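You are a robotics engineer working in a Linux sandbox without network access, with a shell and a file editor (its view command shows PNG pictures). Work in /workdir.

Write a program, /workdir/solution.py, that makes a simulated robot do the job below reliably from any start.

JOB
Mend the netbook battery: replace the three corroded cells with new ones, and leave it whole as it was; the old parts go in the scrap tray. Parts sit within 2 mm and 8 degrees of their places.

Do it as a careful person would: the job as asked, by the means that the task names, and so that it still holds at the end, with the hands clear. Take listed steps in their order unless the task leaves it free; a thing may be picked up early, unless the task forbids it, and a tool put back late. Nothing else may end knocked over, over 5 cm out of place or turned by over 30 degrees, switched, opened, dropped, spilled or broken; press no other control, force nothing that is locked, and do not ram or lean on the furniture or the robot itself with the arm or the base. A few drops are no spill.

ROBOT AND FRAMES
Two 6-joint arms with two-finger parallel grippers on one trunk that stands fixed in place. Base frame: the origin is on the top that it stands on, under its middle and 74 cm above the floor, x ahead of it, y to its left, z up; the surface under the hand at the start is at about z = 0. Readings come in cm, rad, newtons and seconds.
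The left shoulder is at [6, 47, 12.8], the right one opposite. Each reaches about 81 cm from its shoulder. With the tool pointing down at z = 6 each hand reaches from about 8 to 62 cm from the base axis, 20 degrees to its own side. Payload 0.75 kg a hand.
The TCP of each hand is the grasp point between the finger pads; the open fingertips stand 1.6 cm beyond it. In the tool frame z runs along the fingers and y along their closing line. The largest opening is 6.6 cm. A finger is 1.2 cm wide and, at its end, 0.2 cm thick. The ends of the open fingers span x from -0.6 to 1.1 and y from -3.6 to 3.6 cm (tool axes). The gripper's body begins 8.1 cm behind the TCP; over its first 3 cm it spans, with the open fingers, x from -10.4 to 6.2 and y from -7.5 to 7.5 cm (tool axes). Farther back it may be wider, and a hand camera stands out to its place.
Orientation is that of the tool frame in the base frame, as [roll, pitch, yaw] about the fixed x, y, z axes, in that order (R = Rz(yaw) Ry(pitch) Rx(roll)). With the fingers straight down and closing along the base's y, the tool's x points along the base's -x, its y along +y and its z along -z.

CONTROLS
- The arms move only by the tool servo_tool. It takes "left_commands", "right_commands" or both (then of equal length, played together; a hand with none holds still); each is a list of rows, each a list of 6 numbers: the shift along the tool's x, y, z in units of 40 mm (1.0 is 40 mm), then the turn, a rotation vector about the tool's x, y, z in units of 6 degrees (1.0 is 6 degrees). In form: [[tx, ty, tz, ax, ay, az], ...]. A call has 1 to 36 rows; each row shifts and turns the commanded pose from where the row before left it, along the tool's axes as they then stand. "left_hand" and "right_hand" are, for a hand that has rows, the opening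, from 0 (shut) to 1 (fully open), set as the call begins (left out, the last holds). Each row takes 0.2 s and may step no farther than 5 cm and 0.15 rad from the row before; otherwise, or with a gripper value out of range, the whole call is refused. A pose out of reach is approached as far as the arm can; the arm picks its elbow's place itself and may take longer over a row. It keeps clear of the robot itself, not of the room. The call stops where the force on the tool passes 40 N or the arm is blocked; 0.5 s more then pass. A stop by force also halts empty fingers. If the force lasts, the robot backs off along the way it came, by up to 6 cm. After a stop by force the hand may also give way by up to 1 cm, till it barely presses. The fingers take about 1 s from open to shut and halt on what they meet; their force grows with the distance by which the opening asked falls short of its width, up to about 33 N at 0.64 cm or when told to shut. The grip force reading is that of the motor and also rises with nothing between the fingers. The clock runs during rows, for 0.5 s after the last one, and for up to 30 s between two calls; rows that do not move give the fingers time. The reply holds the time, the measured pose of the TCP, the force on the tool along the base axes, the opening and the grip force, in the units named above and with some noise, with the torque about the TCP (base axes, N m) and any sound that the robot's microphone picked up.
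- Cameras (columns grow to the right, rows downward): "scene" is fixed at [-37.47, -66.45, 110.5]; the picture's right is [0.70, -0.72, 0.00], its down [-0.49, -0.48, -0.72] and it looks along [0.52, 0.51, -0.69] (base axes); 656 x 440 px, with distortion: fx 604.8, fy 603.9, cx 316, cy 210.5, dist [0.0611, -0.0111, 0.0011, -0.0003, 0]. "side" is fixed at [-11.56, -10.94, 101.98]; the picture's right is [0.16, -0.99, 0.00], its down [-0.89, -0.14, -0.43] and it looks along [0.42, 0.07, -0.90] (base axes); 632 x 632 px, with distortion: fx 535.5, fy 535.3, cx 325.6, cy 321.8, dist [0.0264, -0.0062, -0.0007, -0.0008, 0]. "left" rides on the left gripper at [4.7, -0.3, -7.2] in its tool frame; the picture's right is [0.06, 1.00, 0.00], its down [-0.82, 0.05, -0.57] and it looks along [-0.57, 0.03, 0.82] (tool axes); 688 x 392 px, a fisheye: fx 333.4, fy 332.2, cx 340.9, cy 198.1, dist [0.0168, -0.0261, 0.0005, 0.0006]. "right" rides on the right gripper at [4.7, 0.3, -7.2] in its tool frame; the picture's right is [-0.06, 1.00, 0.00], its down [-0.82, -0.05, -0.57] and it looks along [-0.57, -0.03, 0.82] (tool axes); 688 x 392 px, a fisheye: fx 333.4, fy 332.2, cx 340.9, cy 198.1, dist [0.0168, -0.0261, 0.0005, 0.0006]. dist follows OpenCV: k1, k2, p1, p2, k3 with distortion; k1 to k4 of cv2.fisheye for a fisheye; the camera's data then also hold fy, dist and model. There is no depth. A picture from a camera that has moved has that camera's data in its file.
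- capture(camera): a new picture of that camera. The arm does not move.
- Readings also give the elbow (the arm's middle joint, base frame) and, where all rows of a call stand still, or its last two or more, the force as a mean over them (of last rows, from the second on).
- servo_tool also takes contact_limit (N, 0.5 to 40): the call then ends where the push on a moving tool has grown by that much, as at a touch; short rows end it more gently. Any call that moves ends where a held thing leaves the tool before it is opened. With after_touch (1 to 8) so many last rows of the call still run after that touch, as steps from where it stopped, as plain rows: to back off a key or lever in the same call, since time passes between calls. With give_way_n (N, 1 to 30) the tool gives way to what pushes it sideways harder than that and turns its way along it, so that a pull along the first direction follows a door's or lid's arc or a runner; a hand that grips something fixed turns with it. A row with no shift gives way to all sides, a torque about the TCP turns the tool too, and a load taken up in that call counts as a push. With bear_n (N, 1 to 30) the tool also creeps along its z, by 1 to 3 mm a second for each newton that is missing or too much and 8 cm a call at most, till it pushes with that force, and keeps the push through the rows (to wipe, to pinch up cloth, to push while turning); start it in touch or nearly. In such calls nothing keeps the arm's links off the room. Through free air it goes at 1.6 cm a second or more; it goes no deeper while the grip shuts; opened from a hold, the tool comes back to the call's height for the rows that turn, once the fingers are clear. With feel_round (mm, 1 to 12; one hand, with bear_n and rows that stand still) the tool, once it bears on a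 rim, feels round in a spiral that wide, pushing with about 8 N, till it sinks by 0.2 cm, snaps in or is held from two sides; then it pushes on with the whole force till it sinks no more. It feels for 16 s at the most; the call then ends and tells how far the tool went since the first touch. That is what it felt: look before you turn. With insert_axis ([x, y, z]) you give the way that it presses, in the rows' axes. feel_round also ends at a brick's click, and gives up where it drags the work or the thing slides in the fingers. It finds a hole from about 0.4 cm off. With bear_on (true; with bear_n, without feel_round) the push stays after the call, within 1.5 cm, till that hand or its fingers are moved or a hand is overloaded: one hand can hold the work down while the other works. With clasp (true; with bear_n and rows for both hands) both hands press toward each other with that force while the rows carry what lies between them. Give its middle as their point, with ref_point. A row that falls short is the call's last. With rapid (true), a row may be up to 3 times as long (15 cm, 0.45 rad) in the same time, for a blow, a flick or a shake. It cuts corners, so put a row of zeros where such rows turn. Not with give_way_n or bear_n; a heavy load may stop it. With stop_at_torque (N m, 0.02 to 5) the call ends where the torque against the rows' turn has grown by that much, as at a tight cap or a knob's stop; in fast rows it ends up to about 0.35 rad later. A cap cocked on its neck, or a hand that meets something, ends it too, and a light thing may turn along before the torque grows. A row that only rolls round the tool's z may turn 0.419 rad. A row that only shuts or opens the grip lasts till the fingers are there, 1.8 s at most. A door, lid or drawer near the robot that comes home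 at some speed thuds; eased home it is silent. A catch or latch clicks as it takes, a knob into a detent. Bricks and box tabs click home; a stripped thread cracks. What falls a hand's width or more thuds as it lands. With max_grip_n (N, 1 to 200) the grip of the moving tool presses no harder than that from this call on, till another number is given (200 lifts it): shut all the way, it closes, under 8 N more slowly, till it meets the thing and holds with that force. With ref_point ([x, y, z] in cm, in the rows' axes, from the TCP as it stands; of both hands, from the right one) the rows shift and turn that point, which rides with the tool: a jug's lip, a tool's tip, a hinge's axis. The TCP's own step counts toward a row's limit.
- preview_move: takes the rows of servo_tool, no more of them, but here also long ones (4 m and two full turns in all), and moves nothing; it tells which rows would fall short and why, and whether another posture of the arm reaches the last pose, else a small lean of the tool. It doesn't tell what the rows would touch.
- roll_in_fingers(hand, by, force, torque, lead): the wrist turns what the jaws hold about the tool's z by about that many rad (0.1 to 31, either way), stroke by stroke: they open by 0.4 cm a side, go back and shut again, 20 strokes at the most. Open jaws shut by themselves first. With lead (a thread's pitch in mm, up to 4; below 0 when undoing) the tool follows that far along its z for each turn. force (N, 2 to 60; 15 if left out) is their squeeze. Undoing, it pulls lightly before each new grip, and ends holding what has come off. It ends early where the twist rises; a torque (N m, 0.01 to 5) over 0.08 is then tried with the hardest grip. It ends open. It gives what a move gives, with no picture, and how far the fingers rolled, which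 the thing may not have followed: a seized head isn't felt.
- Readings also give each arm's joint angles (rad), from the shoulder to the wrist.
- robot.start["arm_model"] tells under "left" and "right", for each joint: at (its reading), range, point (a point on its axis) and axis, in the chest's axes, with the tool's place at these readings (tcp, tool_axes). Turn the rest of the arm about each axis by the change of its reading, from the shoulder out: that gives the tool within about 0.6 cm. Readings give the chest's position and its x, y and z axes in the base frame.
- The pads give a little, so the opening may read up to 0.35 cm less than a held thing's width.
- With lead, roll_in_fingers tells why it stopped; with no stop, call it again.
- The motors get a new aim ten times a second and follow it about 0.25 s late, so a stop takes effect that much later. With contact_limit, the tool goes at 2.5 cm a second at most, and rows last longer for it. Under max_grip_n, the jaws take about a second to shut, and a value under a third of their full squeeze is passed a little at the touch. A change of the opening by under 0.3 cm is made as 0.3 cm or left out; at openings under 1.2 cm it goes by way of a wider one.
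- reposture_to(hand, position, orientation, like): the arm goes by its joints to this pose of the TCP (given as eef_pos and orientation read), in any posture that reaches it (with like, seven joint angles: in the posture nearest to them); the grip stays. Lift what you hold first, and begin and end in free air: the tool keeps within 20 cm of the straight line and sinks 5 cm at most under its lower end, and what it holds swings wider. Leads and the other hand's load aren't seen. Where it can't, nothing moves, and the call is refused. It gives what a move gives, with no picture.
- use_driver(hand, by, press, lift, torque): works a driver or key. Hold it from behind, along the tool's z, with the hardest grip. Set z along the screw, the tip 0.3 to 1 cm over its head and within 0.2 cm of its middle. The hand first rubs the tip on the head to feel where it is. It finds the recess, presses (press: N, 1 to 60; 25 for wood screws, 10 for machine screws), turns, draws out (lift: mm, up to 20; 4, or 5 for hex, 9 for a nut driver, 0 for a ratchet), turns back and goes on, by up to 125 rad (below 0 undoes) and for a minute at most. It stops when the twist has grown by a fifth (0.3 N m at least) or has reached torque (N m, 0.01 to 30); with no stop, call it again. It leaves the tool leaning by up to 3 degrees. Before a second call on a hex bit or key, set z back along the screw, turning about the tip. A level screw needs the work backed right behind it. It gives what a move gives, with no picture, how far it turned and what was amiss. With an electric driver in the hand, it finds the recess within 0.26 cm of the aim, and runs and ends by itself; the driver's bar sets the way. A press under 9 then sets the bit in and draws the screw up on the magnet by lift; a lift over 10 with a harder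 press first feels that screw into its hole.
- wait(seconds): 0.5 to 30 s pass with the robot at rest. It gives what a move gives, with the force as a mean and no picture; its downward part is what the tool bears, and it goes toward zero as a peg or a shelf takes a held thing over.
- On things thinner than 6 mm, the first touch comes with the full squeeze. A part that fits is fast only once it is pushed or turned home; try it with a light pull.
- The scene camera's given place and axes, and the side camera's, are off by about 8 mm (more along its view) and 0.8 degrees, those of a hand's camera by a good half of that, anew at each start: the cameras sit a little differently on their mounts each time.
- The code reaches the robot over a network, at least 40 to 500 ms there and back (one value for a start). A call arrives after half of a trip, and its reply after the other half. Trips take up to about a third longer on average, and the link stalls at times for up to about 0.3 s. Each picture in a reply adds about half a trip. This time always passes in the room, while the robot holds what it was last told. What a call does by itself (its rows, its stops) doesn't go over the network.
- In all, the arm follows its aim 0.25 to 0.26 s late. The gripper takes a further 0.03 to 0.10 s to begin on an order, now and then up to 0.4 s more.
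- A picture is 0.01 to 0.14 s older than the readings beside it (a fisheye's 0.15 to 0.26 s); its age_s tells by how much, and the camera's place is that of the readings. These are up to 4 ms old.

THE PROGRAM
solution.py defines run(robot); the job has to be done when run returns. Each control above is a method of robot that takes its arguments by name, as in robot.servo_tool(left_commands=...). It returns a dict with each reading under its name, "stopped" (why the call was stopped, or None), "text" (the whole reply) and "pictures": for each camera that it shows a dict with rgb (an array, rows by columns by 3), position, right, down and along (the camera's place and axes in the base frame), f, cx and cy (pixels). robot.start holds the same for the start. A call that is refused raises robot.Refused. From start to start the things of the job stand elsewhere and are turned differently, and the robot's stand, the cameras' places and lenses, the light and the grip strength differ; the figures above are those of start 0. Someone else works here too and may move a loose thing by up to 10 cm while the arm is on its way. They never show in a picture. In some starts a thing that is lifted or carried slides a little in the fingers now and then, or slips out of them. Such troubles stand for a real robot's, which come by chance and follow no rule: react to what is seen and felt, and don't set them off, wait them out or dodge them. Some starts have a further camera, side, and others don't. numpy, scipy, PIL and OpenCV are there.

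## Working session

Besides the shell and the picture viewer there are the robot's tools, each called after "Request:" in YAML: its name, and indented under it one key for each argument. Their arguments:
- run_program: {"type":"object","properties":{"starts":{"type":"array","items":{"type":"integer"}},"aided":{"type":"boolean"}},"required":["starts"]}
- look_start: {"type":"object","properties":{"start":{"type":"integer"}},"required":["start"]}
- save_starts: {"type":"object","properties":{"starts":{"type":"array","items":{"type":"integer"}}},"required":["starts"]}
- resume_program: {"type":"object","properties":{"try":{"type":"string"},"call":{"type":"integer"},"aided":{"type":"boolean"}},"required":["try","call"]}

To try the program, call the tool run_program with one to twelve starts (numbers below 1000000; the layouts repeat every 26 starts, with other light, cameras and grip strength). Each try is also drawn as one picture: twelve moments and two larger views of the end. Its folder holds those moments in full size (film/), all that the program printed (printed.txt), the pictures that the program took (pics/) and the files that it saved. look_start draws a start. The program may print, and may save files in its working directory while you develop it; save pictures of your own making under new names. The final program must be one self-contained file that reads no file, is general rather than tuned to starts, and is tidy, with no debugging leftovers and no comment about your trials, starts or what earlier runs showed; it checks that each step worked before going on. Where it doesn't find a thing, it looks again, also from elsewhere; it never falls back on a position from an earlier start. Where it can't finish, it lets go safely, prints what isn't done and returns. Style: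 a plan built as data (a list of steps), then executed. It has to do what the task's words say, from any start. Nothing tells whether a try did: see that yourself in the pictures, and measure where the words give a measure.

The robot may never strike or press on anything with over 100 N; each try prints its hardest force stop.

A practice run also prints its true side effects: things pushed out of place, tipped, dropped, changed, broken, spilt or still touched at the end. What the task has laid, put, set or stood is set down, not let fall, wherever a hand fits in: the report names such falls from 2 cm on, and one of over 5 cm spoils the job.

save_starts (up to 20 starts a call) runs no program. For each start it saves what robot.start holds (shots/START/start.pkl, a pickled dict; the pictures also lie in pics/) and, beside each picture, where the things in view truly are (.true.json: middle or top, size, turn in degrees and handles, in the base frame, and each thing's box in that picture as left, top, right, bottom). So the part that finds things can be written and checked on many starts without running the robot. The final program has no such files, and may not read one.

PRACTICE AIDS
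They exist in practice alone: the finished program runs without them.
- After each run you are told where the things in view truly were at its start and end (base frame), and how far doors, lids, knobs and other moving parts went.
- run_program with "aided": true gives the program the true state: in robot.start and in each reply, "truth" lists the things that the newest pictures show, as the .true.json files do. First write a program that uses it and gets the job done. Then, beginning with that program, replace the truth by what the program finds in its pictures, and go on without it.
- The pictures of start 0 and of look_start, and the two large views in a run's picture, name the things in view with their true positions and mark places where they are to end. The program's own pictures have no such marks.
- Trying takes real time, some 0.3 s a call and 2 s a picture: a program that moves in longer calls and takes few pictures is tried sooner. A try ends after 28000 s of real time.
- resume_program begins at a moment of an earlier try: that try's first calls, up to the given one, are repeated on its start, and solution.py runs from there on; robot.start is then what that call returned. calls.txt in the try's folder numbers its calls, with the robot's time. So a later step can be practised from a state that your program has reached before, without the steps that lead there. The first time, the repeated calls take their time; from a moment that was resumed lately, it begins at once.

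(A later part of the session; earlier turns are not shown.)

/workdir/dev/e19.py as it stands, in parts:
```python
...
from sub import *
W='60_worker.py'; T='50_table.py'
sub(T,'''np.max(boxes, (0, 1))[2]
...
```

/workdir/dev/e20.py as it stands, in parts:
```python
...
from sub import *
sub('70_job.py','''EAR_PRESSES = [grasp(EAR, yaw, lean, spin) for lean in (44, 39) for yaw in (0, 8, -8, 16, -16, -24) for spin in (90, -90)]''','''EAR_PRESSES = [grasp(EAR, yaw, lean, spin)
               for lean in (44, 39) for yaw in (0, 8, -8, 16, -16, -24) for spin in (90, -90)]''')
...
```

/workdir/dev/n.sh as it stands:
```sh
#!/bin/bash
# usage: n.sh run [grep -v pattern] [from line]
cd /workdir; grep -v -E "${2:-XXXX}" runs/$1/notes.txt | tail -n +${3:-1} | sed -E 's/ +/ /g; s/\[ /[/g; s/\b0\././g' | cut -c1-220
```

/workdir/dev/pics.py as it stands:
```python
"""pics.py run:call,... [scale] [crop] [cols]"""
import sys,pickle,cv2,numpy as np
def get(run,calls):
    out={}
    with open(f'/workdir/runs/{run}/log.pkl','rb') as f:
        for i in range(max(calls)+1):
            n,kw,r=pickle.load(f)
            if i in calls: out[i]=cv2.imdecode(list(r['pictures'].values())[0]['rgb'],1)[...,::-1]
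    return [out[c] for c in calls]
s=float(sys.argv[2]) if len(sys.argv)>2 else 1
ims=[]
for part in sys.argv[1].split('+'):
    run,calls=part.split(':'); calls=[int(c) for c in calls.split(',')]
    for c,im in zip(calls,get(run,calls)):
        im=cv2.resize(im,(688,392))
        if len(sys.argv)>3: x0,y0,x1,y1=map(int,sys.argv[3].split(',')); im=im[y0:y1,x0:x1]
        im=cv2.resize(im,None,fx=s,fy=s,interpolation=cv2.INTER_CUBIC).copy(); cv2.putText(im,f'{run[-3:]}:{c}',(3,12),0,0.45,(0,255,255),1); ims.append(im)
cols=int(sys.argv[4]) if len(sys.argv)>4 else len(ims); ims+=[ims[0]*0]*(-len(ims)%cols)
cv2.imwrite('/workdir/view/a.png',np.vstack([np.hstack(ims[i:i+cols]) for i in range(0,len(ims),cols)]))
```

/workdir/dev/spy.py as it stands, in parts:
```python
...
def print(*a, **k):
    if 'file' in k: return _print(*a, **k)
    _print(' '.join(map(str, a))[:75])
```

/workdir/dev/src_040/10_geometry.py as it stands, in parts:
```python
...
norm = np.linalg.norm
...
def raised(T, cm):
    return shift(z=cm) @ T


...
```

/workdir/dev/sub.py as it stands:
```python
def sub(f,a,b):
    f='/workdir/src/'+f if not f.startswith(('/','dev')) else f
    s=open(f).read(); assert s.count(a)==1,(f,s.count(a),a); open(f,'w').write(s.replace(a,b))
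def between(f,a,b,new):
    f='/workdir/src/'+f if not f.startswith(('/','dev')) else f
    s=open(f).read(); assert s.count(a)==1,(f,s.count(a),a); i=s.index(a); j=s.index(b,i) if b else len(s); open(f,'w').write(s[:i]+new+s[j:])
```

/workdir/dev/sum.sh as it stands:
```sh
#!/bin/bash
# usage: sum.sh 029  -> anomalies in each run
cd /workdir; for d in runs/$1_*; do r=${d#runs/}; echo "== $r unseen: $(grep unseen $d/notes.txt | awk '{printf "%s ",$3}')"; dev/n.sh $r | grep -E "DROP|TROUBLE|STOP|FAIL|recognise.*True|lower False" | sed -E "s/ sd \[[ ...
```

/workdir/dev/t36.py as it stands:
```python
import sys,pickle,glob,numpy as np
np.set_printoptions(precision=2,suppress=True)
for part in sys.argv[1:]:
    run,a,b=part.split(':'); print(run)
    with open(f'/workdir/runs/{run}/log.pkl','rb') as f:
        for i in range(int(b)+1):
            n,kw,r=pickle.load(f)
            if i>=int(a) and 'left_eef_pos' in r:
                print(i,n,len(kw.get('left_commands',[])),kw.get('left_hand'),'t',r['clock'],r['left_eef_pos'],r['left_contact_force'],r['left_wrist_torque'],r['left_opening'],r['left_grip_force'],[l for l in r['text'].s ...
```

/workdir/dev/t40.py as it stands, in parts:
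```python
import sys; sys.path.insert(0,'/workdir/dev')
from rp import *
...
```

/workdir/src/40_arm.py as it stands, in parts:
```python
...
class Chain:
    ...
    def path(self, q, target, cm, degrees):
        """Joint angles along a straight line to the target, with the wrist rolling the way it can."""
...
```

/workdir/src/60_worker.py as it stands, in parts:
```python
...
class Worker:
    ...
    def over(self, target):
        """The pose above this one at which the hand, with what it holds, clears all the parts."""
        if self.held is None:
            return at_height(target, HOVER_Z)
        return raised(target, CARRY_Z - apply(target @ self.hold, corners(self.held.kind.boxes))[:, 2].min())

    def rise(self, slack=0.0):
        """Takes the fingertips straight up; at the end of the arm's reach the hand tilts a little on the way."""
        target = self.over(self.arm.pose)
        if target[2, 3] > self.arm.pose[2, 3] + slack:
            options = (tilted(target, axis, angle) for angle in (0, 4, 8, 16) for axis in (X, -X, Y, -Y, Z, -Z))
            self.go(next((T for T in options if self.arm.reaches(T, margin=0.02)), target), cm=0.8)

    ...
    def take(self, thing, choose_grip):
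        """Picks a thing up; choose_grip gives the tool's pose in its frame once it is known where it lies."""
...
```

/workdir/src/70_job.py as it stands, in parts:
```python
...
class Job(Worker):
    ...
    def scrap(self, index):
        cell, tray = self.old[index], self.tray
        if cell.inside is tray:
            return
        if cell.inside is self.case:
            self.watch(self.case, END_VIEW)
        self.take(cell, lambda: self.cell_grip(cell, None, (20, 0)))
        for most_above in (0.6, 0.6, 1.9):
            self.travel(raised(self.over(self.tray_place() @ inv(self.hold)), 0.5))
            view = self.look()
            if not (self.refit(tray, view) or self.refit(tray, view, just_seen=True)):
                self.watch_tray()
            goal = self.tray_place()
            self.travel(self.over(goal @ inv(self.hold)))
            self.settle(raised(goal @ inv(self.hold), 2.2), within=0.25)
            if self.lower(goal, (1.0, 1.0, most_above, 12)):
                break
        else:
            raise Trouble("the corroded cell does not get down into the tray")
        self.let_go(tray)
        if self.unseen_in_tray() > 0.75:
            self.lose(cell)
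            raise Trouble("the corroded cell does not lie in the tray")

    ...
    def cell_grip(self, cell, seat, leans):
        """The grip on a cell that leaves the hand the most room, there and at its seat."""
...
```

```bash
cd /workdir; dev/sum.sh 041 150; grep -E "STEP|refit (case|battery|pack)" runs/041_start196/notes.txt | cut -c1-90 | awk '/STEP/{print;next}{k=$6; if (p=="" || (k-p)^2>0.04) print; p=k}' | head -50
```

```text
== 041_start183 unseen: 0.04 0.12 0.04 0.05 
[165] lower False (22.46 -10.16 1.20 y120.6) [.09 .1 .79 1.24]
== 041_start194 unseen: 0.01 -0.06 -0.14 -0.13 
== 041_start195 unseen: -0.10 -0.07 -0.16 -0.17 
[298] lower False (30.87 18.06 2.13 y-89.0) [.14 .17 .58 1.9 ]
[299] STOP left stopped in row 7 (left hand): the held thing left the tool; the commanded pose is now the measured one []
[299] TROUBLE the board slipped out of the fingers ['put_board_back:1668', 'seat:1354', 'watch:1240', 'travel:1131', 'go:1096', 'check_hold:1073']
[303] recognise board True (26.96 10.31 .03 y-85.4)
== 041_start196 unseen: -0.06 0.04 -0.14 -0.13 
[286] lower False (35.17 14.83 2.13 y-90.7) [.06 .1 .37 3.69]
[307] lower False (35.24 14.79 2.17 y-90.8) [.05 .22 .65 .58]
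== 041_start197 unseen: -0.05 -0.08 -0.10 -0.15 
== 041_start198 unseen: -0.03 -0.06 -0.14 -0.14 
[224] refit new cell FAIL (4.90 27.32 .75 y-1.1) sh .25 iv .84 n 27
[224] TROUBLE the new cell is not where it was ['fit_cell:1645', 'take:1292', 'close_on:1258']
== 041_start199 unseen: 0.04 0.10 0.14 0.19 
== 041_start200 unseen: 0.07 -0.02 -0.15 -0.12 
[171] refit new cell FAIL (12.89 22.56 .88 y131.9) sh .00 iv 1.00 n 0
[176] recognise new cell True (3.60 23.55 .88 y-156.4)
== 041_start201 unseen: -0.06 -0.08 -0.19 -0.24 
[172] refit new cell FAIL (34.41 21.63 .83 y13.0) sh .00 iv 1.00 n 0
[172] TROUBLE the new cell is not where it was ['fit_cell:1645', 'take:1292', 'close_on:1258']
[179] refit new cell FAIL (34.41 21.63 .83 y13.0) sh .00 iv 1.00 n 0
[182] recognise new cell True (28.89 15.46 .86 y68.0)
== 041_start202 unseen: -0.05 -0.02 -0.12 -0.13 
[270] refit board FAIL (29.13 18.15 .09 y-89.0) sh .08 iv .77 n 18
[270] TROUBLE the board is not where it was ['put_board_back:1667', 'take:1292', 'close_on:1258']
[275] refit board FAIL (29.13 18.15 .09 y-89.0) sh .11 iv .86 n 27
[277] recognise board True (31.22 24.78 .01 y-88.9)
== 041_start203 unseen: 0.03 0.08 -0.08 -0.07 
== 041_start209 unseen: 0.03 0.01 -0.08 -0.10 
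[0] STEP look over the table t 0
[23] STEP take the lid off t 40
[25]   refit battery OK (34.71 17.09 -0.03 y-91.1 p0.0) sh 1.00 iv 1.00 n 339 sd [0.02 0.0
[65] STEP lift the board out t 122
[67]   refit case OK (34.77 16.27 -0.01 y-90.3 p0.0) sh 0.99 iv 0.91 n 172 sd [0.03 0.01 0
[86] STEP put corroded cell 1 in the scrap tray t 149
[109] STEP put corroded cell 2 in the scrap tray t 183
[134] STEP put corroded cell 3 in the scrap tray t 220
[162] STEP read the pole marks t 272
[164]   refit case OK (34.95 14.99 0.08 y-91.0 p0.0) sh 1.00 iv 0.74 n 131 sd [0.03 0.01 0
[170] STEP lay new cell 1 in, red end to plus t 281
[199] STEP lay new cell 2 in, red end to plus t 331
[226] STEP lay new cell 3 in, red end to plus t 380
[258] STEP put the board back t 427
[323] STEP put the lid on t 519
[350] STEP press the lid till it clicks t 557
[359] STEP look the work over t 570
[364] STEP take the hands away t 576
```

```bash
cd /workdir; awk '/STEP put corroded cell 3/{f=1} /STEP lay new cell 1/{f=0} f' runs/041_start196/notes.txt | cut -c1-170; python3 dev/t36.py 041_start196:135:150 | cut -c1-150
```

```text
[134] STEP put corroded cell 3 in the scrap tray t 220
[136]   refit case OK (34.69 16.22 0.01 y-90.6 p0.0) sh 1.00 iv 1.00 n 200 sd [0.02 0.01 0.05] d [-0.01 -0.15  0.01  0.01 -0.06 -0.18]
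[138]   refit case OK (34.86 16.26 0.12 y-90.5 p0.0) sh 1.00 iv 0.51 n 91 sd [0.03 0.02 0.07] d [-0.04  0.17  0.12  0.01  0.07  0.1 ]
[141]    settle l z 2.70 [0.13 0.05 0.2  0.13]
[142]   refit case OK (34.87 16.26 0.15 y-90.5 p0.0) sh 0.86 iv 0.36 n 60 sd [0.03 0.02 0.05] d [0.   0.01 0.03 0.   0.05 0.05]
[143]    settle l z 2.53 [-0.04  0.   -0.03  0.22]
[145]    grip (2.05,) 2.07
[147]    grip (0,) 1.7
[149]   hold corroded cell w 1.70 sh 0.95 iv 0.71 n 72 sd [0.01 0.02 0.05] d [-0.1   0.01  0.04 -0.   -3.97 -0.21]
[152]   hold corroded cell w 1.70 sh 0.80 iv 0.74 n 67 sd [0.01 0.01 0.06] d [ 0.02 -0.03 -0.22 -0.   -0.22  0.06]
[152]   refit scrap tray OK (40.87 -10.77 -0.16 y100.8 p0.0) sh 1.00 iv 0.27 n 43 sd [0.02 0.04 0.04] d [-0.37  0.25 -0.16  0.15 -0.04 -3.22]
[156]    settle l z 4.41 [0.09 0.1  0.04 0.86]
[158]   hold corroded cell w 1.70 sh 0.95 iv 0.73 n 74 sd [0.01 0.01 0.06] d [-0.    0.02 -0.03 -0.    0.63 -0.3 ]
[158]   lower True (44.21 -9.63 2.40 y-79.2 p0.0) [0.03 0.56 0.44 1.03]
[159]    grip (2.35,) 2.41
[162]   refit scrap tray OK (40.87 -10.83 0.03 y100.8 p0.0) sh 1.00 iv 1.00 n 160 sd [0.02 0.01 0.04] d [-0.05  0.01  0.03 -0.04  0.13  0.03]
[162]   unseen -0.14
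[162] STEP read the pole marks t 272
[164]   refit case OK (34.95 14.99 0.08 y-91.0 p0.0) sh 1.00 iv 0.74 n 131 sd [0.03 0.01 0.05] d [ 1.26  0.1   0.08 -0.   -0.05 -0.47]
[166]   refit case OK (34.95 14.99 0.07 y-90.9 p0.0) sh 1.00 iv 0.79 n 140 sd [0.03 0.01 0.06] d [ 0.01 -0.01  0.07  0.   -0.    0.01]
[168]   refit case OK (34.98 14.96 0.12 y-90.9 p0.0) sh 1.00 iv 0.70 n 122 sd [0.07 0.01 0.06] d [0.03 0.03 0.12 0.   0.02 0.01]
[170]   refit case OK (35.03 14.96 0.11 y-90.9 p0.0) sh 1.00 iv 0.52 n 91 sd [0.03 0.02 0.07] d [-0.    0.05  0.11  0.01  0.07  0.02]
041_start196
135 servo_tool 7 1.0 t 222.2 [35.66, 7.76, 10.59] [10.4, -14.0, -1.2] [-0.21, -0.02, -0.01] 6.55 0.1 []
137 servo_tool 8 0.7272727272727273 t 225.0 [35.2, 24.97, 7.28] [10.3, -6.4, -1.6] [0.15, 0.19, -0.15] 4.77 0.1 []
139 servo_tool 6 0.3787878787878788 t 227.4 [35.17, 24.84, 3.37] [1.8, -0.5, 4.1] [0.06, 0.22, -0.12] 2.44 0.0 []
140 servo_tool 3 0.3787878787878788 t 228.8 [35.3, 24.79, 3.65] [7.5, -3.7, -4.6] [0.16, 0.22, -0.14] 2.44 0.0 []
141 servo_tool 3 0.3787878787878788 t 230.2 [35.13, 24.86, 3.32] [-4.9, 1.6, 0.7] [0.01, -0.29, 0.06] 2.44 0.1 []
143 servo_tool 3 None t 232.0 [35.28, 24.9, 3.38] [8.8, -5.9, -3.2] [0.14, 0.21, -0.15] 2.44 0.2 []
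144 servo_tool 4 None t 233.6 [35.16, 25.02, 1.98] [-4.1, 0.6, 2.6] [-0.11, -0.21, 0.13] 2.44 0.1 []
145 servo_tool 1 0.3106060606060606 t 234.7 [35.17, 24.99, 1.95] [4.2, -1.2, 1.3] [0.0, 0.24, -0.07] 2.07 0.0 []
146 servo_tool 3 None t 236.1 [35.33, 24.87, 1.77] [-2.8, 2.3, 3.9] [0.16, 0.18, -0.2] 2.07 0.2 []
147 servo_tool 1 0.0 t 237.3 [35.33, 24.86, 1.75] [-7.0, 5.0, 3.4] [0.04, -0.33, 0.04] 1.7 24.0 []
148 servo_tool 7 None t 239.5 [35.45, 24.95, 5.25] [1.1, -1.1, -7.9] [-0.12, -0.18, 0.16] 1.7 23.9 []
150 servo_tool 36 None t 248.2 [40.77, -10.58, 5.6] [-9.6, 17.6, 0.0] [-0.26, 0.0, -0.06] 1.7 24.2 []
```

```bash
cd /workdir; python3 dev/pics.py 041_start196:142,149,152 0.8 2>&1 | tail -2; ls runs/041_start196/film | head -20; sed -n 148,156p runs/041_start196/calls.txt
```

```text
00_0s.png
01_25s.png
02_55s.png
03_89s.png
04_117s.png
05_149s.png
06_190s.png
07_237s.png
08_297s.png
09_389s.png
10_481s.png
11_581s.png
148 239.5 s servo_tool
149 239.7 s capture
150 248.2 s servo_tool
151 249.8 s servo_tool
152 250.0 s capture
153 258.5 s servo_tool
154 260.0 s servo_tool
155 261.4 s servo_tool
156 262.8 s servo_tool
```

View /workdir/view/a.png

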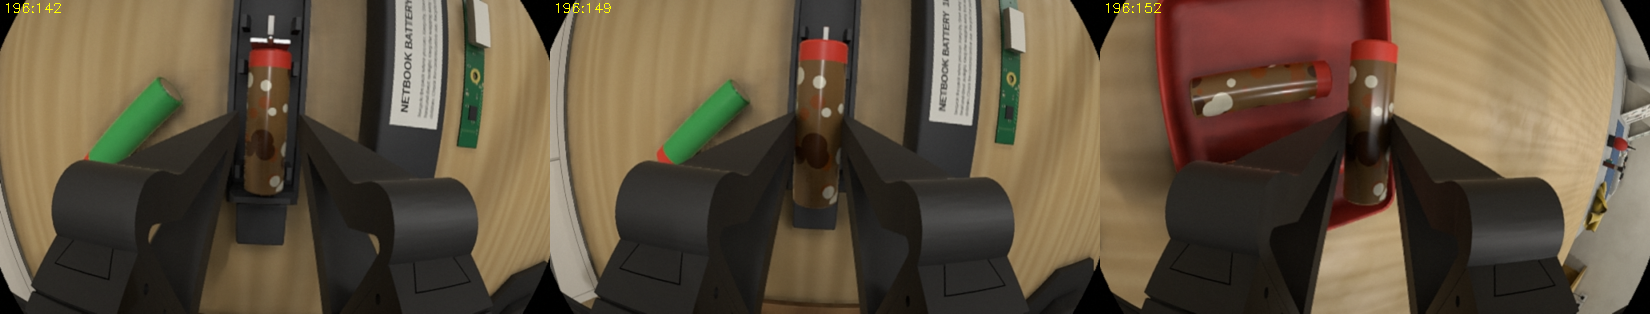

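```bash
cd /workdir; cat > dev/t41.py <<'E'
import glob,re,sys,collections
import numpy as np
out=collections.defaultdict(list)
for d in sorted(glob.glob('runs/03[5-9]_*')+glob.glob('runs/04*_*')):
    try: L=open(d+'/notes.txt').read().splitlines()
    except: continue
    step=None; prev=None; pstep=None
    for l in L:
        m=re.match(r'\[(\d+)\] STEP (.*) t',l)
        if m: step=m.group(2)
        m=re.match(r'\[(\d+)\]\s+refit (case|battery) OK \((\S+) (\S+) (\S+) y(\S+)',l)
        if m:
            p=np.array([float(m.group(3)),float(m.group(4))]); c=int(m.group(1))
            if prev is not None and np.linalg.norm(p-prev)>0.55: out[pstep].append('%s:%d(%.1f,%.1f)'%(d[5:].replace('_start','/'),c,*(p-prev)))
            prev=p; pstep=step
for k,v in out.items(): print(k,len(v),' '.join(v))
E
python3 dev/t41.py
```

```text
take the lid off 4 035/151:68(0.3,-0.8) 039/170:72(0.3,-0.5) 041/196:67(0.0,-0.8) 041/198:73(0.4,-1.1)
put corroded cell 2 in the scrap tray 3 035/157:150(0.3,-0.9) 040/187:141(0.5,-0.8) 041/209:145(0.3,-0.5)
put corroded cell 3 in the scrap tray 2 040/186:168(0.1,-0.7) 041/196:164(0.1,-1.3)
```

```bash
cd /workdir; cat > /tmp/e.py <<'E'
import sys; sys.path.insert(0,'/workdir/dev')
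from sub import *
sub('60_worker.py','''    def rise(self, slack=0.0):
        """Takes the fingertips straight up; at the end of the arm's reach the hand tilts a little on the way."""
        target = self.over(self.arm.pose)
''','''    def rise(self, extra=0.0, slack=0.0):
        """Takes the fingertips straight up; at the end of the arm's reach the hand tilts a little on the way."""
        target = raised(self.over(self.arm.pose), extra)
''')
sub('70_job.py','''        self.take(cell, lambda: self.cell_grip(cell, None, (20, 0)))
''','''        self.take(cell, lambda: self.cell_grip(cell, None, (20, 0)))
        self.rise(extra=0.8)  # the way to the tray leads over the case's dividers
''')
E
python3 /tmp/e.py; grep -n "rise(" src/*.py dev/spy.py dev/logger.py; dev/mk.sh; awk 'length>120' src/*.py; awk '/STEP put the board back/{f=1} /STEP put the lid on/{f=0} f' runs/041_start196/notes.txt | cut -c1-150
```

```text
src/60_worker.py:139:        self.rise(slack=0.8)
src/60_worker.py:158:    def rise(self, extra=0.0, slack=0.0):
src/60_worker.py:313:        self.rise()
src/60_worker.py:330:        self.rise()
src/60_worker.py:340:        self.rise()
src/70_job.py:213:        self.rise(extra=0.8)  # the way to the tray leads over the case's dividers
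src/70_job.py:330:        self.rise()
src/70_job.py:341:        self.rise()
[258] STEP put the board back t 427
[260]   refit case OK (35.12 14.81 -0.00 y-90.8 p0.0) sh 1.00 iv 1.00 n 202 sd [0.02 0.01 0.05] d [ 0.03 -0.14 -0.    0.01 -0.06 -0.08]
[262]   refit board OK (22.17 16.05 0.02 y-90.6 p0.0) sh 0.89 iv 0.87 n 176 sd [0.02 0.01 0.05] d [-0.04 -0.03  0.02  0.    0.07  0.02]
[263]    settle l z 1.45 [-0.12 -0.07  0.05  0.21]
[264]   refit board OK (22.18 16.03 0.03 y-90.6 p0.0) sh 1.00 iv 0.86 n 183 sd [0.01 0.   0.03] d [ 0.02  0.02  0.    0.    0.16 -0.  ]
[266]    settle l z 1.26 [0.04 0.03 0.05 0.32]
[268]    grip (0,) 1.29
[270]   hold board w 1.29 sh 1.00 iv 0.64 n 135 sd [0.02 0.01 0.04] d [0.01 0.   0.02 0.09 0.31 0.14]
[272]   hold board w 1.29 sh 0.99 iv 0.64 n 134 sd [0.02 0.01 0.04] d [0.   0.   0.   0.08 0.05 0.  ]
[272]   refit case OK (35.14 14.83 -0.01 y-90.9 p0.0) sh 0.97 iv 0.36 n 72 sd [0.01 0.05 0.08] d [-0.03  0.02 -0.01 -0.    0.   -0.07]
[275]    settle l z 3.93 [-0.02  0.07 -0.11  0.15]
[276]   hold board w 1.29 sh 0.85 iv 0.64 n 123 sd [0.02 0.01 0.03] d [ 0.   -0.    0.01  0.    0.32  0.06]
[276]   refit case OK (35.17 14.83 0.03 y-90.7 p0.0) sh 1.00 iv 0.34 n 59 sd [0.04 0.01 0.04] d [ 0.    0.04  0.04 -0.01 -0.03  0.13]
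[277]    settle l z 3.77 [ 0.02  0.05 -0.05  0.2 ]
[282]    lineup [-0.04 -0.   -0.2   0.92 -0.1   0.3 ]
[283]    sink dz 0.32 [-0.11  0.08 -0.03  0.93  0.07  0.44] [-5.3  5.4  6.6]
[285]   hold board w 1.29 sh 0.85 iv 0.63 n 117 sd [0.01 0.01 0.04] d [-0.06 -0.02  0.05 -0.16  4.98 -0.37]
[286]   lower False (35.17 14.83 2.13 y-90.7 p0.0) [0.06 0.1  0.37 3.69]
[288]   hold board w 1.29 sh 1.00 iv 0.63 n 134 sd [0.01 0.01 0.03] d [ 0.    0.01 -0.02 -0.21 -0.66  0.11]
[288]   refit case OK (35.19 14.79 -0.01 y-90.9 p0.0) sh 0.97 iv 0.35 n 69 sd [0.01 0.06 0.08] d [ 0.04  0.02 -0.01 -0.    0.03 -0.12]
[291]    settle l z 3.91 [ 0.01 -0.05  0.07 -0.21]
[292]   hold board w 1.29 sh 0.83 iv 0.64 n 121 sd [0.01 0.01 0.04] d [ 0.   -0.    0.01 -0.17  0.17  0.06]
[292]   refit case OK (35.24 14.79 0.07 y-90.8 p0.0) sh 1.00 iv 0.33 n 58 sd [0.04 0.01 0.04] d [-0.    0.05  0.07 -0.    0.01  0.1 ]
[293]    settle l z 3.77 [-0.03  0.05 -0.06  0.01]
[303]    lineup [-0.15  0.09 -0.52  1.08  0.57 -0.33]
[304]    sink dz 0.37 [-0.19  0.01 -0.08  0.59  0.31 -0.41] [-3.9  3.6  7.8]
[306]   hold board w 1.29 sh 0.74 iv 0.65 n 108 sd [0.01 0.01 0.03] d [-0.03  0.    0.01 -0.04  2.13  0.23]
[307]   lower False (35.24 14.79 2.17 y-90.8 p0.0) [0.05 0.22 0.65 0.58]
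[309]   hold board w 1.29 sh 1.00 iv 0.65 n 138 sd [0.01 0.01 0.03] d [-0.   -0.   -0.   -0.08 -0.17 -0.01]
[309]   refit case OK (35.19 14.80 -0.00 y-90.8 p0.0) sh 0.97 iv 0.35 n 68 sd [0.01 0.06 0.08] d [-0.   -0.05 -0.    0.    0.02 -0.08]
[311]    settle l z 3.90 [-0.03 -0.04 -0.07  0.19]
[312]   hold board w 1.29 sh 0.83 iv 0.65 n 124 sd [0.01 0.01 0.03] d [ 0.   -0.    0.01 -0.09  0.26  0.02]
[312]   refit case OK (35.25 14.80 0.05 y-90.8 p0.0) sh 0.95 iv 0.35 n 60 sd [0.04 0.01 0.04] d [ 0.    0.06  0.05 -0.01 -0.    0.07]
[313]    settle l z 3.75 [0.04 0.03 0.06 0.2 ]
[316]    lineup [-0.07  0.09 -0.35  1.42  0.05 -0.02]
[317]    sink dz 0.03 [ 0.02 -0.1   0.26  0.58 -0.39  0.33] [-2.2  2.8  2.1]
[319]   hold board w 1.29 sh 0.82 iv 0.65 n 123 sd [0.01 0.01 0.03] d [-0.   -0.    0.01 -0.1   0.03  0.01]
[319]   lower True (35.25 14.80 2.15 y-90.8 p0.0) [0.07 0.12 0.24 1.24]
[320]    grip (1.96,) 2.0
[323]   refit case OK (35.36 14.79 0.09 y-90.6 p0.0) sh 1.00 iv 0.70 n 121 sd [0.07 0.01 0.06] d [ 0.01  0.12  0.09 -0.01  0.02  0.17]
[323]   seated [0.05 0.03 0.09 0.12] sh 0.79 iv 0.90 n 162 sd [0.01 0.01 0.05]
```

Request:
run_program:
  starts: [204,205,206,207,208,210,211,212,213,214,215,216]

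```text
start 204: the program ran to its end; ended at 610 s after 375 calls; force stops 0; side effects: none; picture: runs/042_start204/film.png
truly, at the start (base frame, cm): green cell middle [45.6, 36.5, 0.9], turned -81.0 degrees; green cell middle [20.6, 41.4, 0.9], turned -119.0 degrees; green cell middle [39.6, 12.2, 0.9], turned -90.0 degrees; battery lid middle [30.6, 18.0, 2.2], turned -90.0 degrees; scrap tray top [24.6, -7.5, 0.4], turned -114.0 degrees; cell rest middle [32.6, 41.5, 0.7], turned -90.0 degrees; battery case middle [30.6, 18.0, 1.4], turned -90.0 degrees
truly, at the end (base frame, cm): green cell middle [30.8, 17.2, 1.1], turned -89.0 degrees; green cell middle [30.7, 24.1, 1.2], turned -88.0 degrees; green cell middle [31.0, 10.3, 1.2], turned -89.0 degrees; battery lid middle [30.9, 17.2, 2.2], turned -89.0 degrees; corroded cell middle [24.7, -7.7, 1.3], turned -114.0 degrees; corroded cell middle [27.4, -8.8, 1.3], turned -113.0 degrees; corroded cell middle [21.6, -6.5, 1.3], turned -114.0 degrees; scrap tray top [24.7, -7.5, 0.4], turned -113.0 degrees; cell rest middle [32.6, 41.5, 0.7], turned -90.0 degrees; battery case middle [30.9, 17.2, 1.4], turned -89.0 degrees; scrap tray middle [24.7, -7.5, 1.2], turned -113.0 degrees; battery leaflet middle [58.0, 9.4, 13.3], turned -81.0 degrees
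The battery is mended.

start 205: the program ran to its end; ended at 517 s after 355 calls; force stops 0; side effects: none; picture: runs/042_start205/film.png
truly, at the start (base frame, cm): green cell middle [48.9, 52.4, 0.9], turned -119.0 degrees; green cell middle [43.7, 19.2, 0.9], turned 159.0 degrees; green cell middle [27.6, 11.2, 0.9], turned 9.0 degrees; battery lid middle [35.6, 18.0, 2.2], turned -90.0 degrees; scrap tray top [39.2, -8.7, 0.4], turned -129.0 degrees; scrap tray middle [39.2, -8.7, 1.2], turned -129.0 degrees; battery case middle [35.6, 18.0, 1.4], turned -90.0 degrees; cell rest middle [37.6, 41.5, 0.7], turned -90.0 degrees; battery leaflet middle [61.8, 23.7, 13.3], turned -83.0 degrees
truly, at the end (base frame, cm): green cell middle [35.4, 25.4, 1.2], turned -90.0 degrees; green cell middle [35.5, 18.4, 1.2], turned -89.0 degrees; green cell middle [35.7, 11.5, 1.1], turned -89.0 degrees; battery lid middle [35.5, 18.5, 2.2], turned -89.0 degrees; corroded cell middle [43.3, -11.9, 1.3], turned -129.0 degrees; corroded cell middle [40.0, -9.6, 1.3], turned -125.0 degrees; corroded cell middle [36.8, -6.9, 1.3], turned -129.0 degrees; scrap tray top [39.1, -8.6, 0.4], turned -129.0 degrees; battery case middle [35.5, 18.5, 1.4], turned -89.0 degrees; cell rest middle [37.6, 41.5, 0.7], turned -90.0 degrees; scrap tray middle [39.1, -8.6, 1.2], turned -129.0 degrees; battery leaflet middle [61.8, 23.7, 13.3], turned -83.0 degrees
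The battery is mended.

start 206: the program ran to its end; ended at 584 s after 344 calls; force stops 0; side effects: none; picture: runs/042_start206/film.png
truly, at the start (base frame, cm): green cell middle [38.3, 26.4, 0.9], turned -163.0 degrees; green cell middle [15.1, 23.7, 0.9], turned -20.0 degrees; green cell middle [39.9, 15.3, 0.9], turned 143.0 degrees; battery lid middle [30.6, 18.0, 2.2], turned -90.0 degrees; scrap tray top [34.4, -10.7, 0.4], turned -67.0 degrees; cell rest middle [32.6, 41.5, 0.7], turned -90.0 degrees; battery leaflet middle [58.1, 30.8, 13.3], turned -81.0 degrees; battery case middle [30.6, 18.0, 1.4], turned -90.0 degrees; scrap tray middle [34.4, -10.7, 1.2], turned -67.0 degrees
truly, at the end (base frame, cm): green cell middle [30.6, 17.6, 1.2], turned -90.0 degrees; green cell middle [30.5, 24.6, 1.2], turned -90.0 degrees; green cell middle [30.6, 10.7, 1.2], turned -90.0 degrees; battery lid middle [30.5, 17.7, 2.2], turned -90.0 degrees; corroded cell middle [34.7, -11.0, 1.3], turned -77.0 degrees; corroded cell middle [31.3, -11.7, 1.3], turned -78.0 degrees; corroded cell middle [37.9, -9.7, 1.3], turned -67.0 degrees; scrap tray top [34.5, -10.8, 0.4], turned -68.0 degrees; battery case middle [30.5, 17.7, 1.4], turned -90.0 degrees; cell rest middle [32.6, 41.5, 0.7], turned -90.0 degrees; scrap tray middle [34.5, -10.8, 1.2], turned -68.0 degrees; battery leaflet middle [58.1, 30.8, 13.3], turned -81.0 degrees
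The battery is mended.

start 207: the program ran to its end; ended at 609 s after 372 calls; force stops 0; side effects: none; picture: runs/042_start207/film.png
truly, at the start (base frame, cm): green cell middle [14.2, 33.2, 0.9], turned 59.0 degrees; green cell middle [39.3, 19.0, 0.9], turned -114.0 degrees; green cell middle [39.4, 31.6, 0.9], turned 1.0 degrees; battery lid middle [30.6, 18.0, 2.2], turned -90.0 degrees; scrap tray top [35.4, -11.0, 0.4], turned -130.0 degrees; scrap tray middle [35.4, -11.0, 1.2], turned -130.0 degrees; battery case middle [30.6, 18.0, 1.4], turned -90.0 degrees; cell rest middle [32.6, 41.5, 0.7], turned -90.0 degrees; battery leaflet middle [56.5, 21.1, 13.3], turned -87.0 degrees
truly, at the end (base frame, cm): green cell middle [30.5, 23.9, 1.2], turned -89.0 degrees; green cell middle [30.7, 10.1, 1.2], turned -89.0 degrees; green cell middle [30.7, 17.0, 1.2], turned -89.0 degrees; battery lid middle [30.6, 17.0, 2.2], turned -89.0 degrees; corroded cell middle [39.3, -14.1, 1.3], turned -129.0 degrees; corroded cell middle [36.3, -11.1, 1.3], turned -130.0 degrees; corroded cell middle [32.3, -9.1, 1.3], turned -118.0 degrees; scrap tray top [35.3, -10.8, 0.4], turned -129.0 degrees; cell rest middle [32.6, 41.5, 0.7], turned -90.0 degrees; battery case middle [30.6, 17.0, 1.4], turned -89.0 degrees; scrap tray middle [35.3, -10.8, 1.2], turned -129.0 degrees; battery leaflet middle [56.5, 21.1, 13.3], turned -87.0 degrees
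lay new cell 2 in, red end to plus: the new cell is not where it was
The battery is mended.

start 208: the program ran to its end; ended at 527 s after 345 calls; force stops 0; side effects: none; picture: runs/042_start208/film.png
truly, at the start (base frame, cm): green cell middle [36.2, 26.8, 0.9], turned 53.0 degrees; green cell middle [17.1, 20.0, 0.9], turned -59.0 degrees; green cell middle [17.7, 31.1, 0.9], turned -153.0 degrees; battery lid middle [25.6, 18.0, 2.2], turned -90.0 degrees; scrap tray top [25.5, -5.8, 0.4], turned -118.0 degrees; scrap tray middle [25.5, -5.8, 1.2], turned -118.0 degrees; battery case middle [25.6, 18.0, 1.4], turned -90.0 degrees; battery leaflet middle [56.0, 8.8, 13.3], turned -94.0 degrees; cell rest middle [27.6, 41.5, 0.7], turned -90.0 degrees
truly, at the end (base frame, cm): green cell middle [25.6, 17.6, 1.2], turned -89.0 degrees; green cell middle [25.7, 10.8, 1.2], turned -90.0 degrees; green cell middle [25.5, 24.6, 1.2], turned -90.0 degrees; battery lid middle [25.6, 17.6, 2.2], turned -89.0 degrees; corroded cell middle [25.8, -6.1, 1.3], turned -118.0 degrees; corroded cell middle [28.6, -7.7, 1.3], turned -118.0 degrees; corroded cell middle [22.9, -4.5, 1.3], turned -119.0 degrees; scrap tray top [25.5, -5.8, 0.4], turned -118.0 degrees; cell rest middle [27.6, 41.5, 0.7], turned -90.0 degrees; battery case middle [25.6, 17.6, 1.4], turned -90.0 degrees; scrap tray middle [25.5, -5.8, 1.2], turned -118.0 degrees; battery leaflet middle [56.0, 8.8, 13.3], turned -94.0 degrees
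The battery is mended.

start 210: the program ran to its end; ended at 594 s after 355 calls; force stops 0; side effects: none; picture: runs/042_start210/film.png
truly, at the start (base frame, cm): green cell middle [37.5, 20.9, 0.9], turned -126.0 degrees; green cell middle [18.3, 18.5, 0.9], turned -30.0 degrees; green cell middle [22.1, 26.7, 0.9], turned 52.0 degrees; battery lid middle [30.6, 18.0, 2.2], turned -90.0 degrees; scrap tray top [21.7, -6.1, 0.4], turned -67.0 degrees; scrap tray middle [21.7, -6.1, 1.2], turned -67.0 degrees; battery case middle [30.6, 18.0, 1.4], turned -90.0 degrees; battery leaflet middle [53.7, 9.4, 13.3], turned -95.0 degrees; cell rest middle [32.6, 41.5, 0.7], turned -90.0 degrees
truly, at the end (base frame, cm): green cell middle [30.6, 10.9, 1.2], turned -90.0 degrees; green cell middle [30.6, 24.7, 1.1], turned -90.0 degrees; green cell middle [30.6, 17.8, 1.2], turned -90.0 degrees; battery lid middle [30.6, 17.8, 2.2], turned -90.0 degrees; corroded cell middle [21.8, -6.3, 1.3], turned -66.0 degrees; corroded cell middle [24.6, -5.0, 1.3], turned -67.0 degrees; corroded cell middle [18.9, -7.4, 1.3], turned -67.0 degrees; scrap tray top [21.7, -6.2, 0.4], turned -67.0 degrees; cell rest middle [32.6, 41.5, 0.7], turned -90.0 degrees; battery case middle [30.6, 17.8, 1.4], turned -90.0 degrees; scrap tray middle [21.7, -6.2, 1.2], turned -67.0 degrees; battery leaflet middle [53.7, 9.4, 13.3], turned -95.0 degrees
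The battery is mended.

start 211: the program ran to its end; ended at 511 s after 342 calls; force stops 0; side effects: none; picture: runs/042_start211/film.png
truly, at the start (base frame, cm): green cell middle [46.9, 29.2, 0.9], turned -38.0 degrees; green cell middle [41.7, 18.3, 0.9], turned 72.0 degrees; green cell middle [45.9, 39.7, 0.9], turned -109.0 degrees; battery lid middle [35.6, 23.0, 2.2], turned -90.0 degrees; scrap tray top [28.4, -4.4, 0.4], turned -110.0 degrees; cell rest middle [37.6, 46.5, 0.7], turned -90.0 degrees; battery case middle [35.6, 23.0, 1.4], turned -90.0 degrees; battery leaflet middle [63.6, 22.0, 13.3], turned -83.0 degrees
truly, at the end (base frame, cm): green cell middle [35.6, 22.6, 1.2], turned -90.0 degrees; green cell middle [35.5, 15.8, 1.2], turned -90.0 degrees; green cell middle [35.7, 29.6, 1.2], turned -90.0 degrees; battery lid middle [35.6, 22.7, 2.2], turned -90.0 degrees; corroded cell middle [29.0, -4.7, 1.3], turned -109.0 degrees; corroded cell middle [32.8, -6.1, 1.3], turned -111.0 degrees; corroded cell middle [24.7, -3.2, 1.3], turned -109.0 degrees; scrap tray top [28.4, -4.5, 0.4], turned -110.0 degrees; battery case middle [35.6, 22.7, 1.4], turned -90.0 degrees; cell rest middle [37.6, 46.5, 0.7], turned -90.0 degrees; scrap tray middle [28.4, -4.5, 1.2], turned -110.0 degrees; battery leaflet middle [63.6, 22.0, 13.3], turned -83.0 degrees
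The battery is mended.

start 212: the program ran to its end; ended at 479 s after 351 calls; force stops 0; side effects: none; picture: runs/042_start212/film.png
truly, at the start (base frame, cm): green cell middle [45.8, 49.3, 0.9], turned -174.0 degrees; green cell middle [40.0, 17.9, 0.9], turned -104.0 degrees; green cell middle [23.1, 29.2, 0.9], turned -69.0 degrees; battery lid middle [30.6, 18.0, 2.2], turned -90.0 degrees; scrap tray top [29.9, -6.2, 0.4], turned -67.0 degrees; cell rest middle [32.6, 41.5, 0.7], turned -90.0 degrees; battery case middle [30.6, 18.0, 1.4], turned -90.0 degrees
truly, at the end (base frame, cm): green cell middle [30.5, 24.6, 1.2], turned -90.0 degrees; green cell middle [30.7, 10.8, 1.2], turned -90.0 degrees; green cell middle [30.6, 17.7, 1.2], turned -90.0 degrees; battery lid middle [30.5, 17.7, 2.2], turned -89.0 degrees; corroded cell middle [29.5, -6.4, 1.3], turned -76.0 degrees; corroded cell middle [26.5, -7.3, 1.3], turned -77.0 degrees; corroded cell middle [32.8, -5.1, 1.3], turned -67.0 degrees; scrap tray top [29.9, -6.2, 0.4], turned -67.0 degrees; battery case middle [30.5, 17.7, 1.4], turned -90.0 degrees; cell rest middle [32.6, 41.5, 0.7], turned -90.0 degrees; scrap tray middle [29.9, -6.2, 1.2], turned -67.0 degrees; battery leaflet middle [57.9, 13.1, 13.3], turned -94.0 degrees
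The battery is mended.

start 213: the program ran to its end; ended at 622 s after 365 calls; force stops 0; side effects: none; picture: runs/042_start213/film.png
truly, at the start (base frame, cm): green cell middle [37.9, 22.6, 0.9], turned -83.0 degrees; green cell middle [24.4, 5.8, 0.9], turned 118.0 degrees; green cell middle [10.1, 23.6, 0.9], turned 30.0 degrees; battery lid middle [30.6, 18.0, 2.2], turned -90.0 degrees; scrap tray top [29.7, -7.5, 0.4], turned -59.0 degrees; cell rest middle [32.6, 41.5, 0.7], turned -90.0 degrees; battery case middle [30.6, 18.0, 1.4], turned -90.0 degrees
truly, at the end (base frame, cm): green cell middle [31.1, 17.5, 1.2], turned -90.0 degrees; green cell middle [31.1, 10.7, 1.2], turned -89.0 degrees; green cell middle [31.0, 24.5, 1.1], turned -89.0 degrees; battery lid middle [31.1, 17.5, 2.2], turned -89.0 degrees; corroded cell middle [29.5, -7.8, 1.3], turned -58.0 degrees; corroded cell middle [32.0, -5.6, 1.3], turned -59.0 degrees; corroded cell middle [26.9, -9.6, 1.3], turned -59.0 degrees; scrap tray top [29.7, -7.5, 0.4], turned -59.0 degrees; cell rest middle [32.6, 41.5, 0.7], turned -90.0 degrees; battery case middle [31.1, 17.5, 1.4], turned -89.0 degrees; scrap tray middle [29.7, -7.5, 1.2], turned -59.0 degrees; battery leaflet middle [59.8, 8.8, 13.3], turned -89.0 degrees
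lay new cell 3 in, red end to plus: the new cell slipped out of the fingers
The battery is mended.

start 214: the program ran to its end; ended at 647 s after 348 calls; force stops 0; side effects: none; picture: runs/042_start214/film.png
truly, at the start (base frame, cm): green cell middle [38.3, 28.7, 0.9], turned 94.0 degrees; green cell middle [19.1, 25.5, 0.9], turned -96.0 degrees; green cell middle [9.6, 32.4, 0.9], turned -112.0 degrees; battery lid middle [30.6, 18.0, 2.2], turned -90.0 degrees; scrap tray top [19.0, 3.5, 0.4], turned -96.0 degrees; cell rest middle [32.6, 41.5, 0.7], turned -90.0 degrees; battery case middle [30.6, 18.0, 1.4], turned -90.0 degrees; battery leaflet middle [53.1, 6.0, 13.3], turned -85.0 degrees
truly, at the end (base frame, cm): green cell middle [29.8, 18.0, 1.2], turned -88.0 degrees; green cell middle [30.0, 11.0, 1.2], turned -88.0 degrees; green cell middle [29.6, 24.8, 1.2], turned -89.0 degrees; battery lid middle [29.8, 17.9, 2.2], turned -88.0 degrees; corroded cell middle [18.1, 3.6, 1.3], turned 85.0 degrees; corroded cell middle [21.7, 3.2, 1.3], turned 84.0 degrees; corroded cell middle [15.1, 3.9, 1.3], turned 84.0 degrees; scrap tray top [19.0, 3.6, 0.4], turned -96.0 degrees; battery case middle [29.8, 17.9, 1.4], turned -88.0 degrees; cell rest middle [32.6, 41.5, 0.7], turned -90.0 degrees; scrap tray middle [19.0, 3.6, 1.2], turned -96.0 degrees; battery leaflet middle [53.1, 6.0, 13.3], turned -85.0 degrees
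The battery is mended.

start 215: the program ran to its end; ended at 604 s after 377 calls; force stops 0; side effects: none; picture: runs/042_start215/film.png
truly, at the start (base frame, cm): green cell middle [12.5, 25.7, 0.9], turned 161.0 degrees; green cell middle [20.4, 14.0, 0.9], turned -10.0 degrees; green cell middle [38.7, 4.5, 0.9], turned -95.0 degrees; battery lid middle [30.6, 18.0, 2.2], turned -90.0 degrees; scrap tray top [24.7, -6.5, 0.4], turned -108.0 degrees; cell rest middle [32.6, 41.5, 0.7], turned -90.0 degrees; battery case middle [30.6, 18.0, 1.4], turned -90.0 degrees; battery leaflet middle [56.2, 24.0, 13.3], turned -91.0 degrees
truly, at the end (base frame, cm): green cell middle [30.2, 24.8, 1.2], turned -89.0 degrees; green cell middle [30.3, 17.9, 1.2], turned -89.0 degrees; green cell middle [30.3, 11.0, 1.2], turned -89.0 degrees; battery lid middle [30.3, 17.9, 2.3], turned -89.0 degrees; corroded cell middle [24.6, -6.9, 1.3], turned -107.0 degrees; corroded cell middle [28.6, -8.3, 1.3], turned -108.0 degrees; corroded cell middle [21.6, -5.6, 1.3], turned -108.0 degrees; scrap tray top [24.7, -6.7, 0.4], turned -108.0 degrees; cell rest middle [32.6, 41.5, 0.7], turned -90.0 degrees; battery case middle [30.3, 17.9, 1.4], turned -89.0 degrees; battery leaflet middle [56.2, 24.0, 13.3], turned -91.0 degrees; scrap tray middle [24.7, -6.7, 1.2], turned -108.0 degrees
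The battery is mended.

start 216: the program ran to its end; ended at 532 s after 369 calls; force stops 0; side effects: none; picture: runs/042_start216/film.png
truly, at the start (base frame, cm): green cell middle [40.1, 11.7, 0.9], turned -14.0 degrees; green cell middle [41.1, 49.7, 0.9], turned -47.0 degrees; green cell middle [38.5, 35.3, 0.9], turned -62.0 degrees; battery lid middle [30.6, 23.0, 2.2], turned -90.0 degrees; scrap tray top [38.8, -5.0, 0.4], turned -74.0 degrees; scrap tray middle [38.8, -5.0, 1.2], turned -74.0 degrees; cell rest middle [30.2, 49.3, 0.7], turned -87.0 degrees; battery case middle [30.6, 23.0, 1.4], turned -90.0 degrees; battery leaflet middle [61.2, 26.7, 13.3], turned -92.0 degrees
truly, at the end (base frame, cm): green cell middle [30.8, 15.8, 1.2], turned -90.0 degrees; green cell middle [31.0, 29.6, 1.1], turned -90.0 degrees; green cell middle [30.9, 22.7, 1.2], turned -91.0 degrees; battery lid middle [30.9, 22.7, 2.2], turned -91.0 degrees; corroded cell middle [39.3, -5.0, 1.3], turned -74.0 degrees; corroded cell middle [42.3, -4.0, 1.3], turned -74.0 degrees; corroded cell middle [35.8, -6.0, 1.3], turned -75.0 degrees; scrap tray top [38.8, -5.0, 0.4], turned -74.0 degrees; battery case middle [30.9, 22.7, 1.4], turned -91.0 degrees; cell rest middle [30.2, 49.3, 0.7], turned -87.0 degrees; battery leaflet middle [61.2, 26.7, 13.3], turned -92.0 degrees; scrap tray middle [38.8, -5.0, 1.2], turned -74.0 degrees
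The battery is mended.
```

```bash
cd /workdir; dev/sum.sh 042 150; python3 dev/t41.py; grep -n "heard\|snap\|click" runs/042_start215/notes.txt | cut -c1-160
```

```text
== 042_start204 unseen: -0.05 -0.01 -0.18 -0.12 
[304] lower False (30.47 16.66 2.12 y-89.1) [.19 .18 .66 .58]
== 042_start205 unseen: 0.05 0.01 0.11 0.10 
[232] lower False (35.93 18.75 1.17 y-88.5) [.11 . .28 7.12]
== 042_start206 unseen: 0.04 -0.01 -0.04 -0.06 
== 042_start207 unseen: -0.08 0.00 0.07 0.06 
[216] refit new cell FAIL (38.75 31.58 .92 y1.4) sh .00 iv 1.00 n 0
[216] TROUBLE the new cell is not where it was ['fit_cell:1646', 'take:1292', 'close_on:1258']
[223] refit new cell FAIL (38.75 31.58 .92 y1.4) sh .00 iv 1.00 n 0
[228] recognise new cell True (42.55 23.46 -.06 y-108.4 p1.5)
== 042_start208 unseen: 0.03 0.06 0.01 0.03 
== 042_start210 unseen: 0.06 -0.03 -0.17 -0.11 
== 042_start211 unseen: -0.01 0.07 -0.10 -0.12 
== 042_start212 unseen: -0.04 -0.10 -0.15 -0.17 
== 042_start213 unseen: -0.02 -0.09 -0.22 -0.22 
[247] STOP left stopped in row 8 (left hand): the held thing left the tool; the commanded pose is now the measured one []
[247] TROUBLE the new cell slipped out of the fingers ['fit_cell:1646', 'take:1294', 'rise:1144', 'go:1096', 'check_hold:1073']
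[251] recognise new cell True (10.67 23.41 .90 y33.0)
== 042_start214 unseen: 0.00 -0.05 -0.14 -0.23 
[71] lower False (11.00 17.00 .00 y-109.0) [.33 .2 .32 .13]
== 042_start215 unseen: -0.09 -0.13 -0.12 -0.14 
[298] lower False (30.98 17.81 2.11 y-88.9) [.1 .18 .7 .37]
[314] lower False (30.98 17.79 2.13 y-89.0) [.17 .2 .71 .46]
== 042_start216 unseen: -0.05 -0.05 -0.06 -0.08 
[172] refit new cell FAIL (39.59 11.36 .88 y-14.1) sh .00 iv 1.00 n 0
[175] recognise new cell True (44.21 15.79 .87 y73.0)
[300] lower False (30.34 22.44 2.15 y-90.7) [.18 .19 .64 .51]
take the lid off 6 035/151:68(0.3,-0.8) 039/170:72(0.3,-0.5) 041/196:67(0.0,-0.8) 041/198:73(0.4,-1.1) 042/204:70(0.2,-0.9) 042/207:70(0.1,-0.8)
put corroded cell 2 in the scrap tray 3 035/157:150(0.3,-0.9) 040/187:141(0.5,-0.8) 041/209:145(0.3,-0.5)
put corroded cell 3 in the scrap tray 2 040/186:168(0.1,-0.7) 041/196:164(0.1,-1.3)
20:[54]    push l 3.5 tip [31.31  7.8   1.6 ] [-3.6  5.1 -6.9] heard: pop True
217:[364] STEP press the lid till it clicks t 582
220:[370]    push l -4.0 tip [30.89 17.88  3.59] [ 0.9  0.2 10.1] heard: snap True
```

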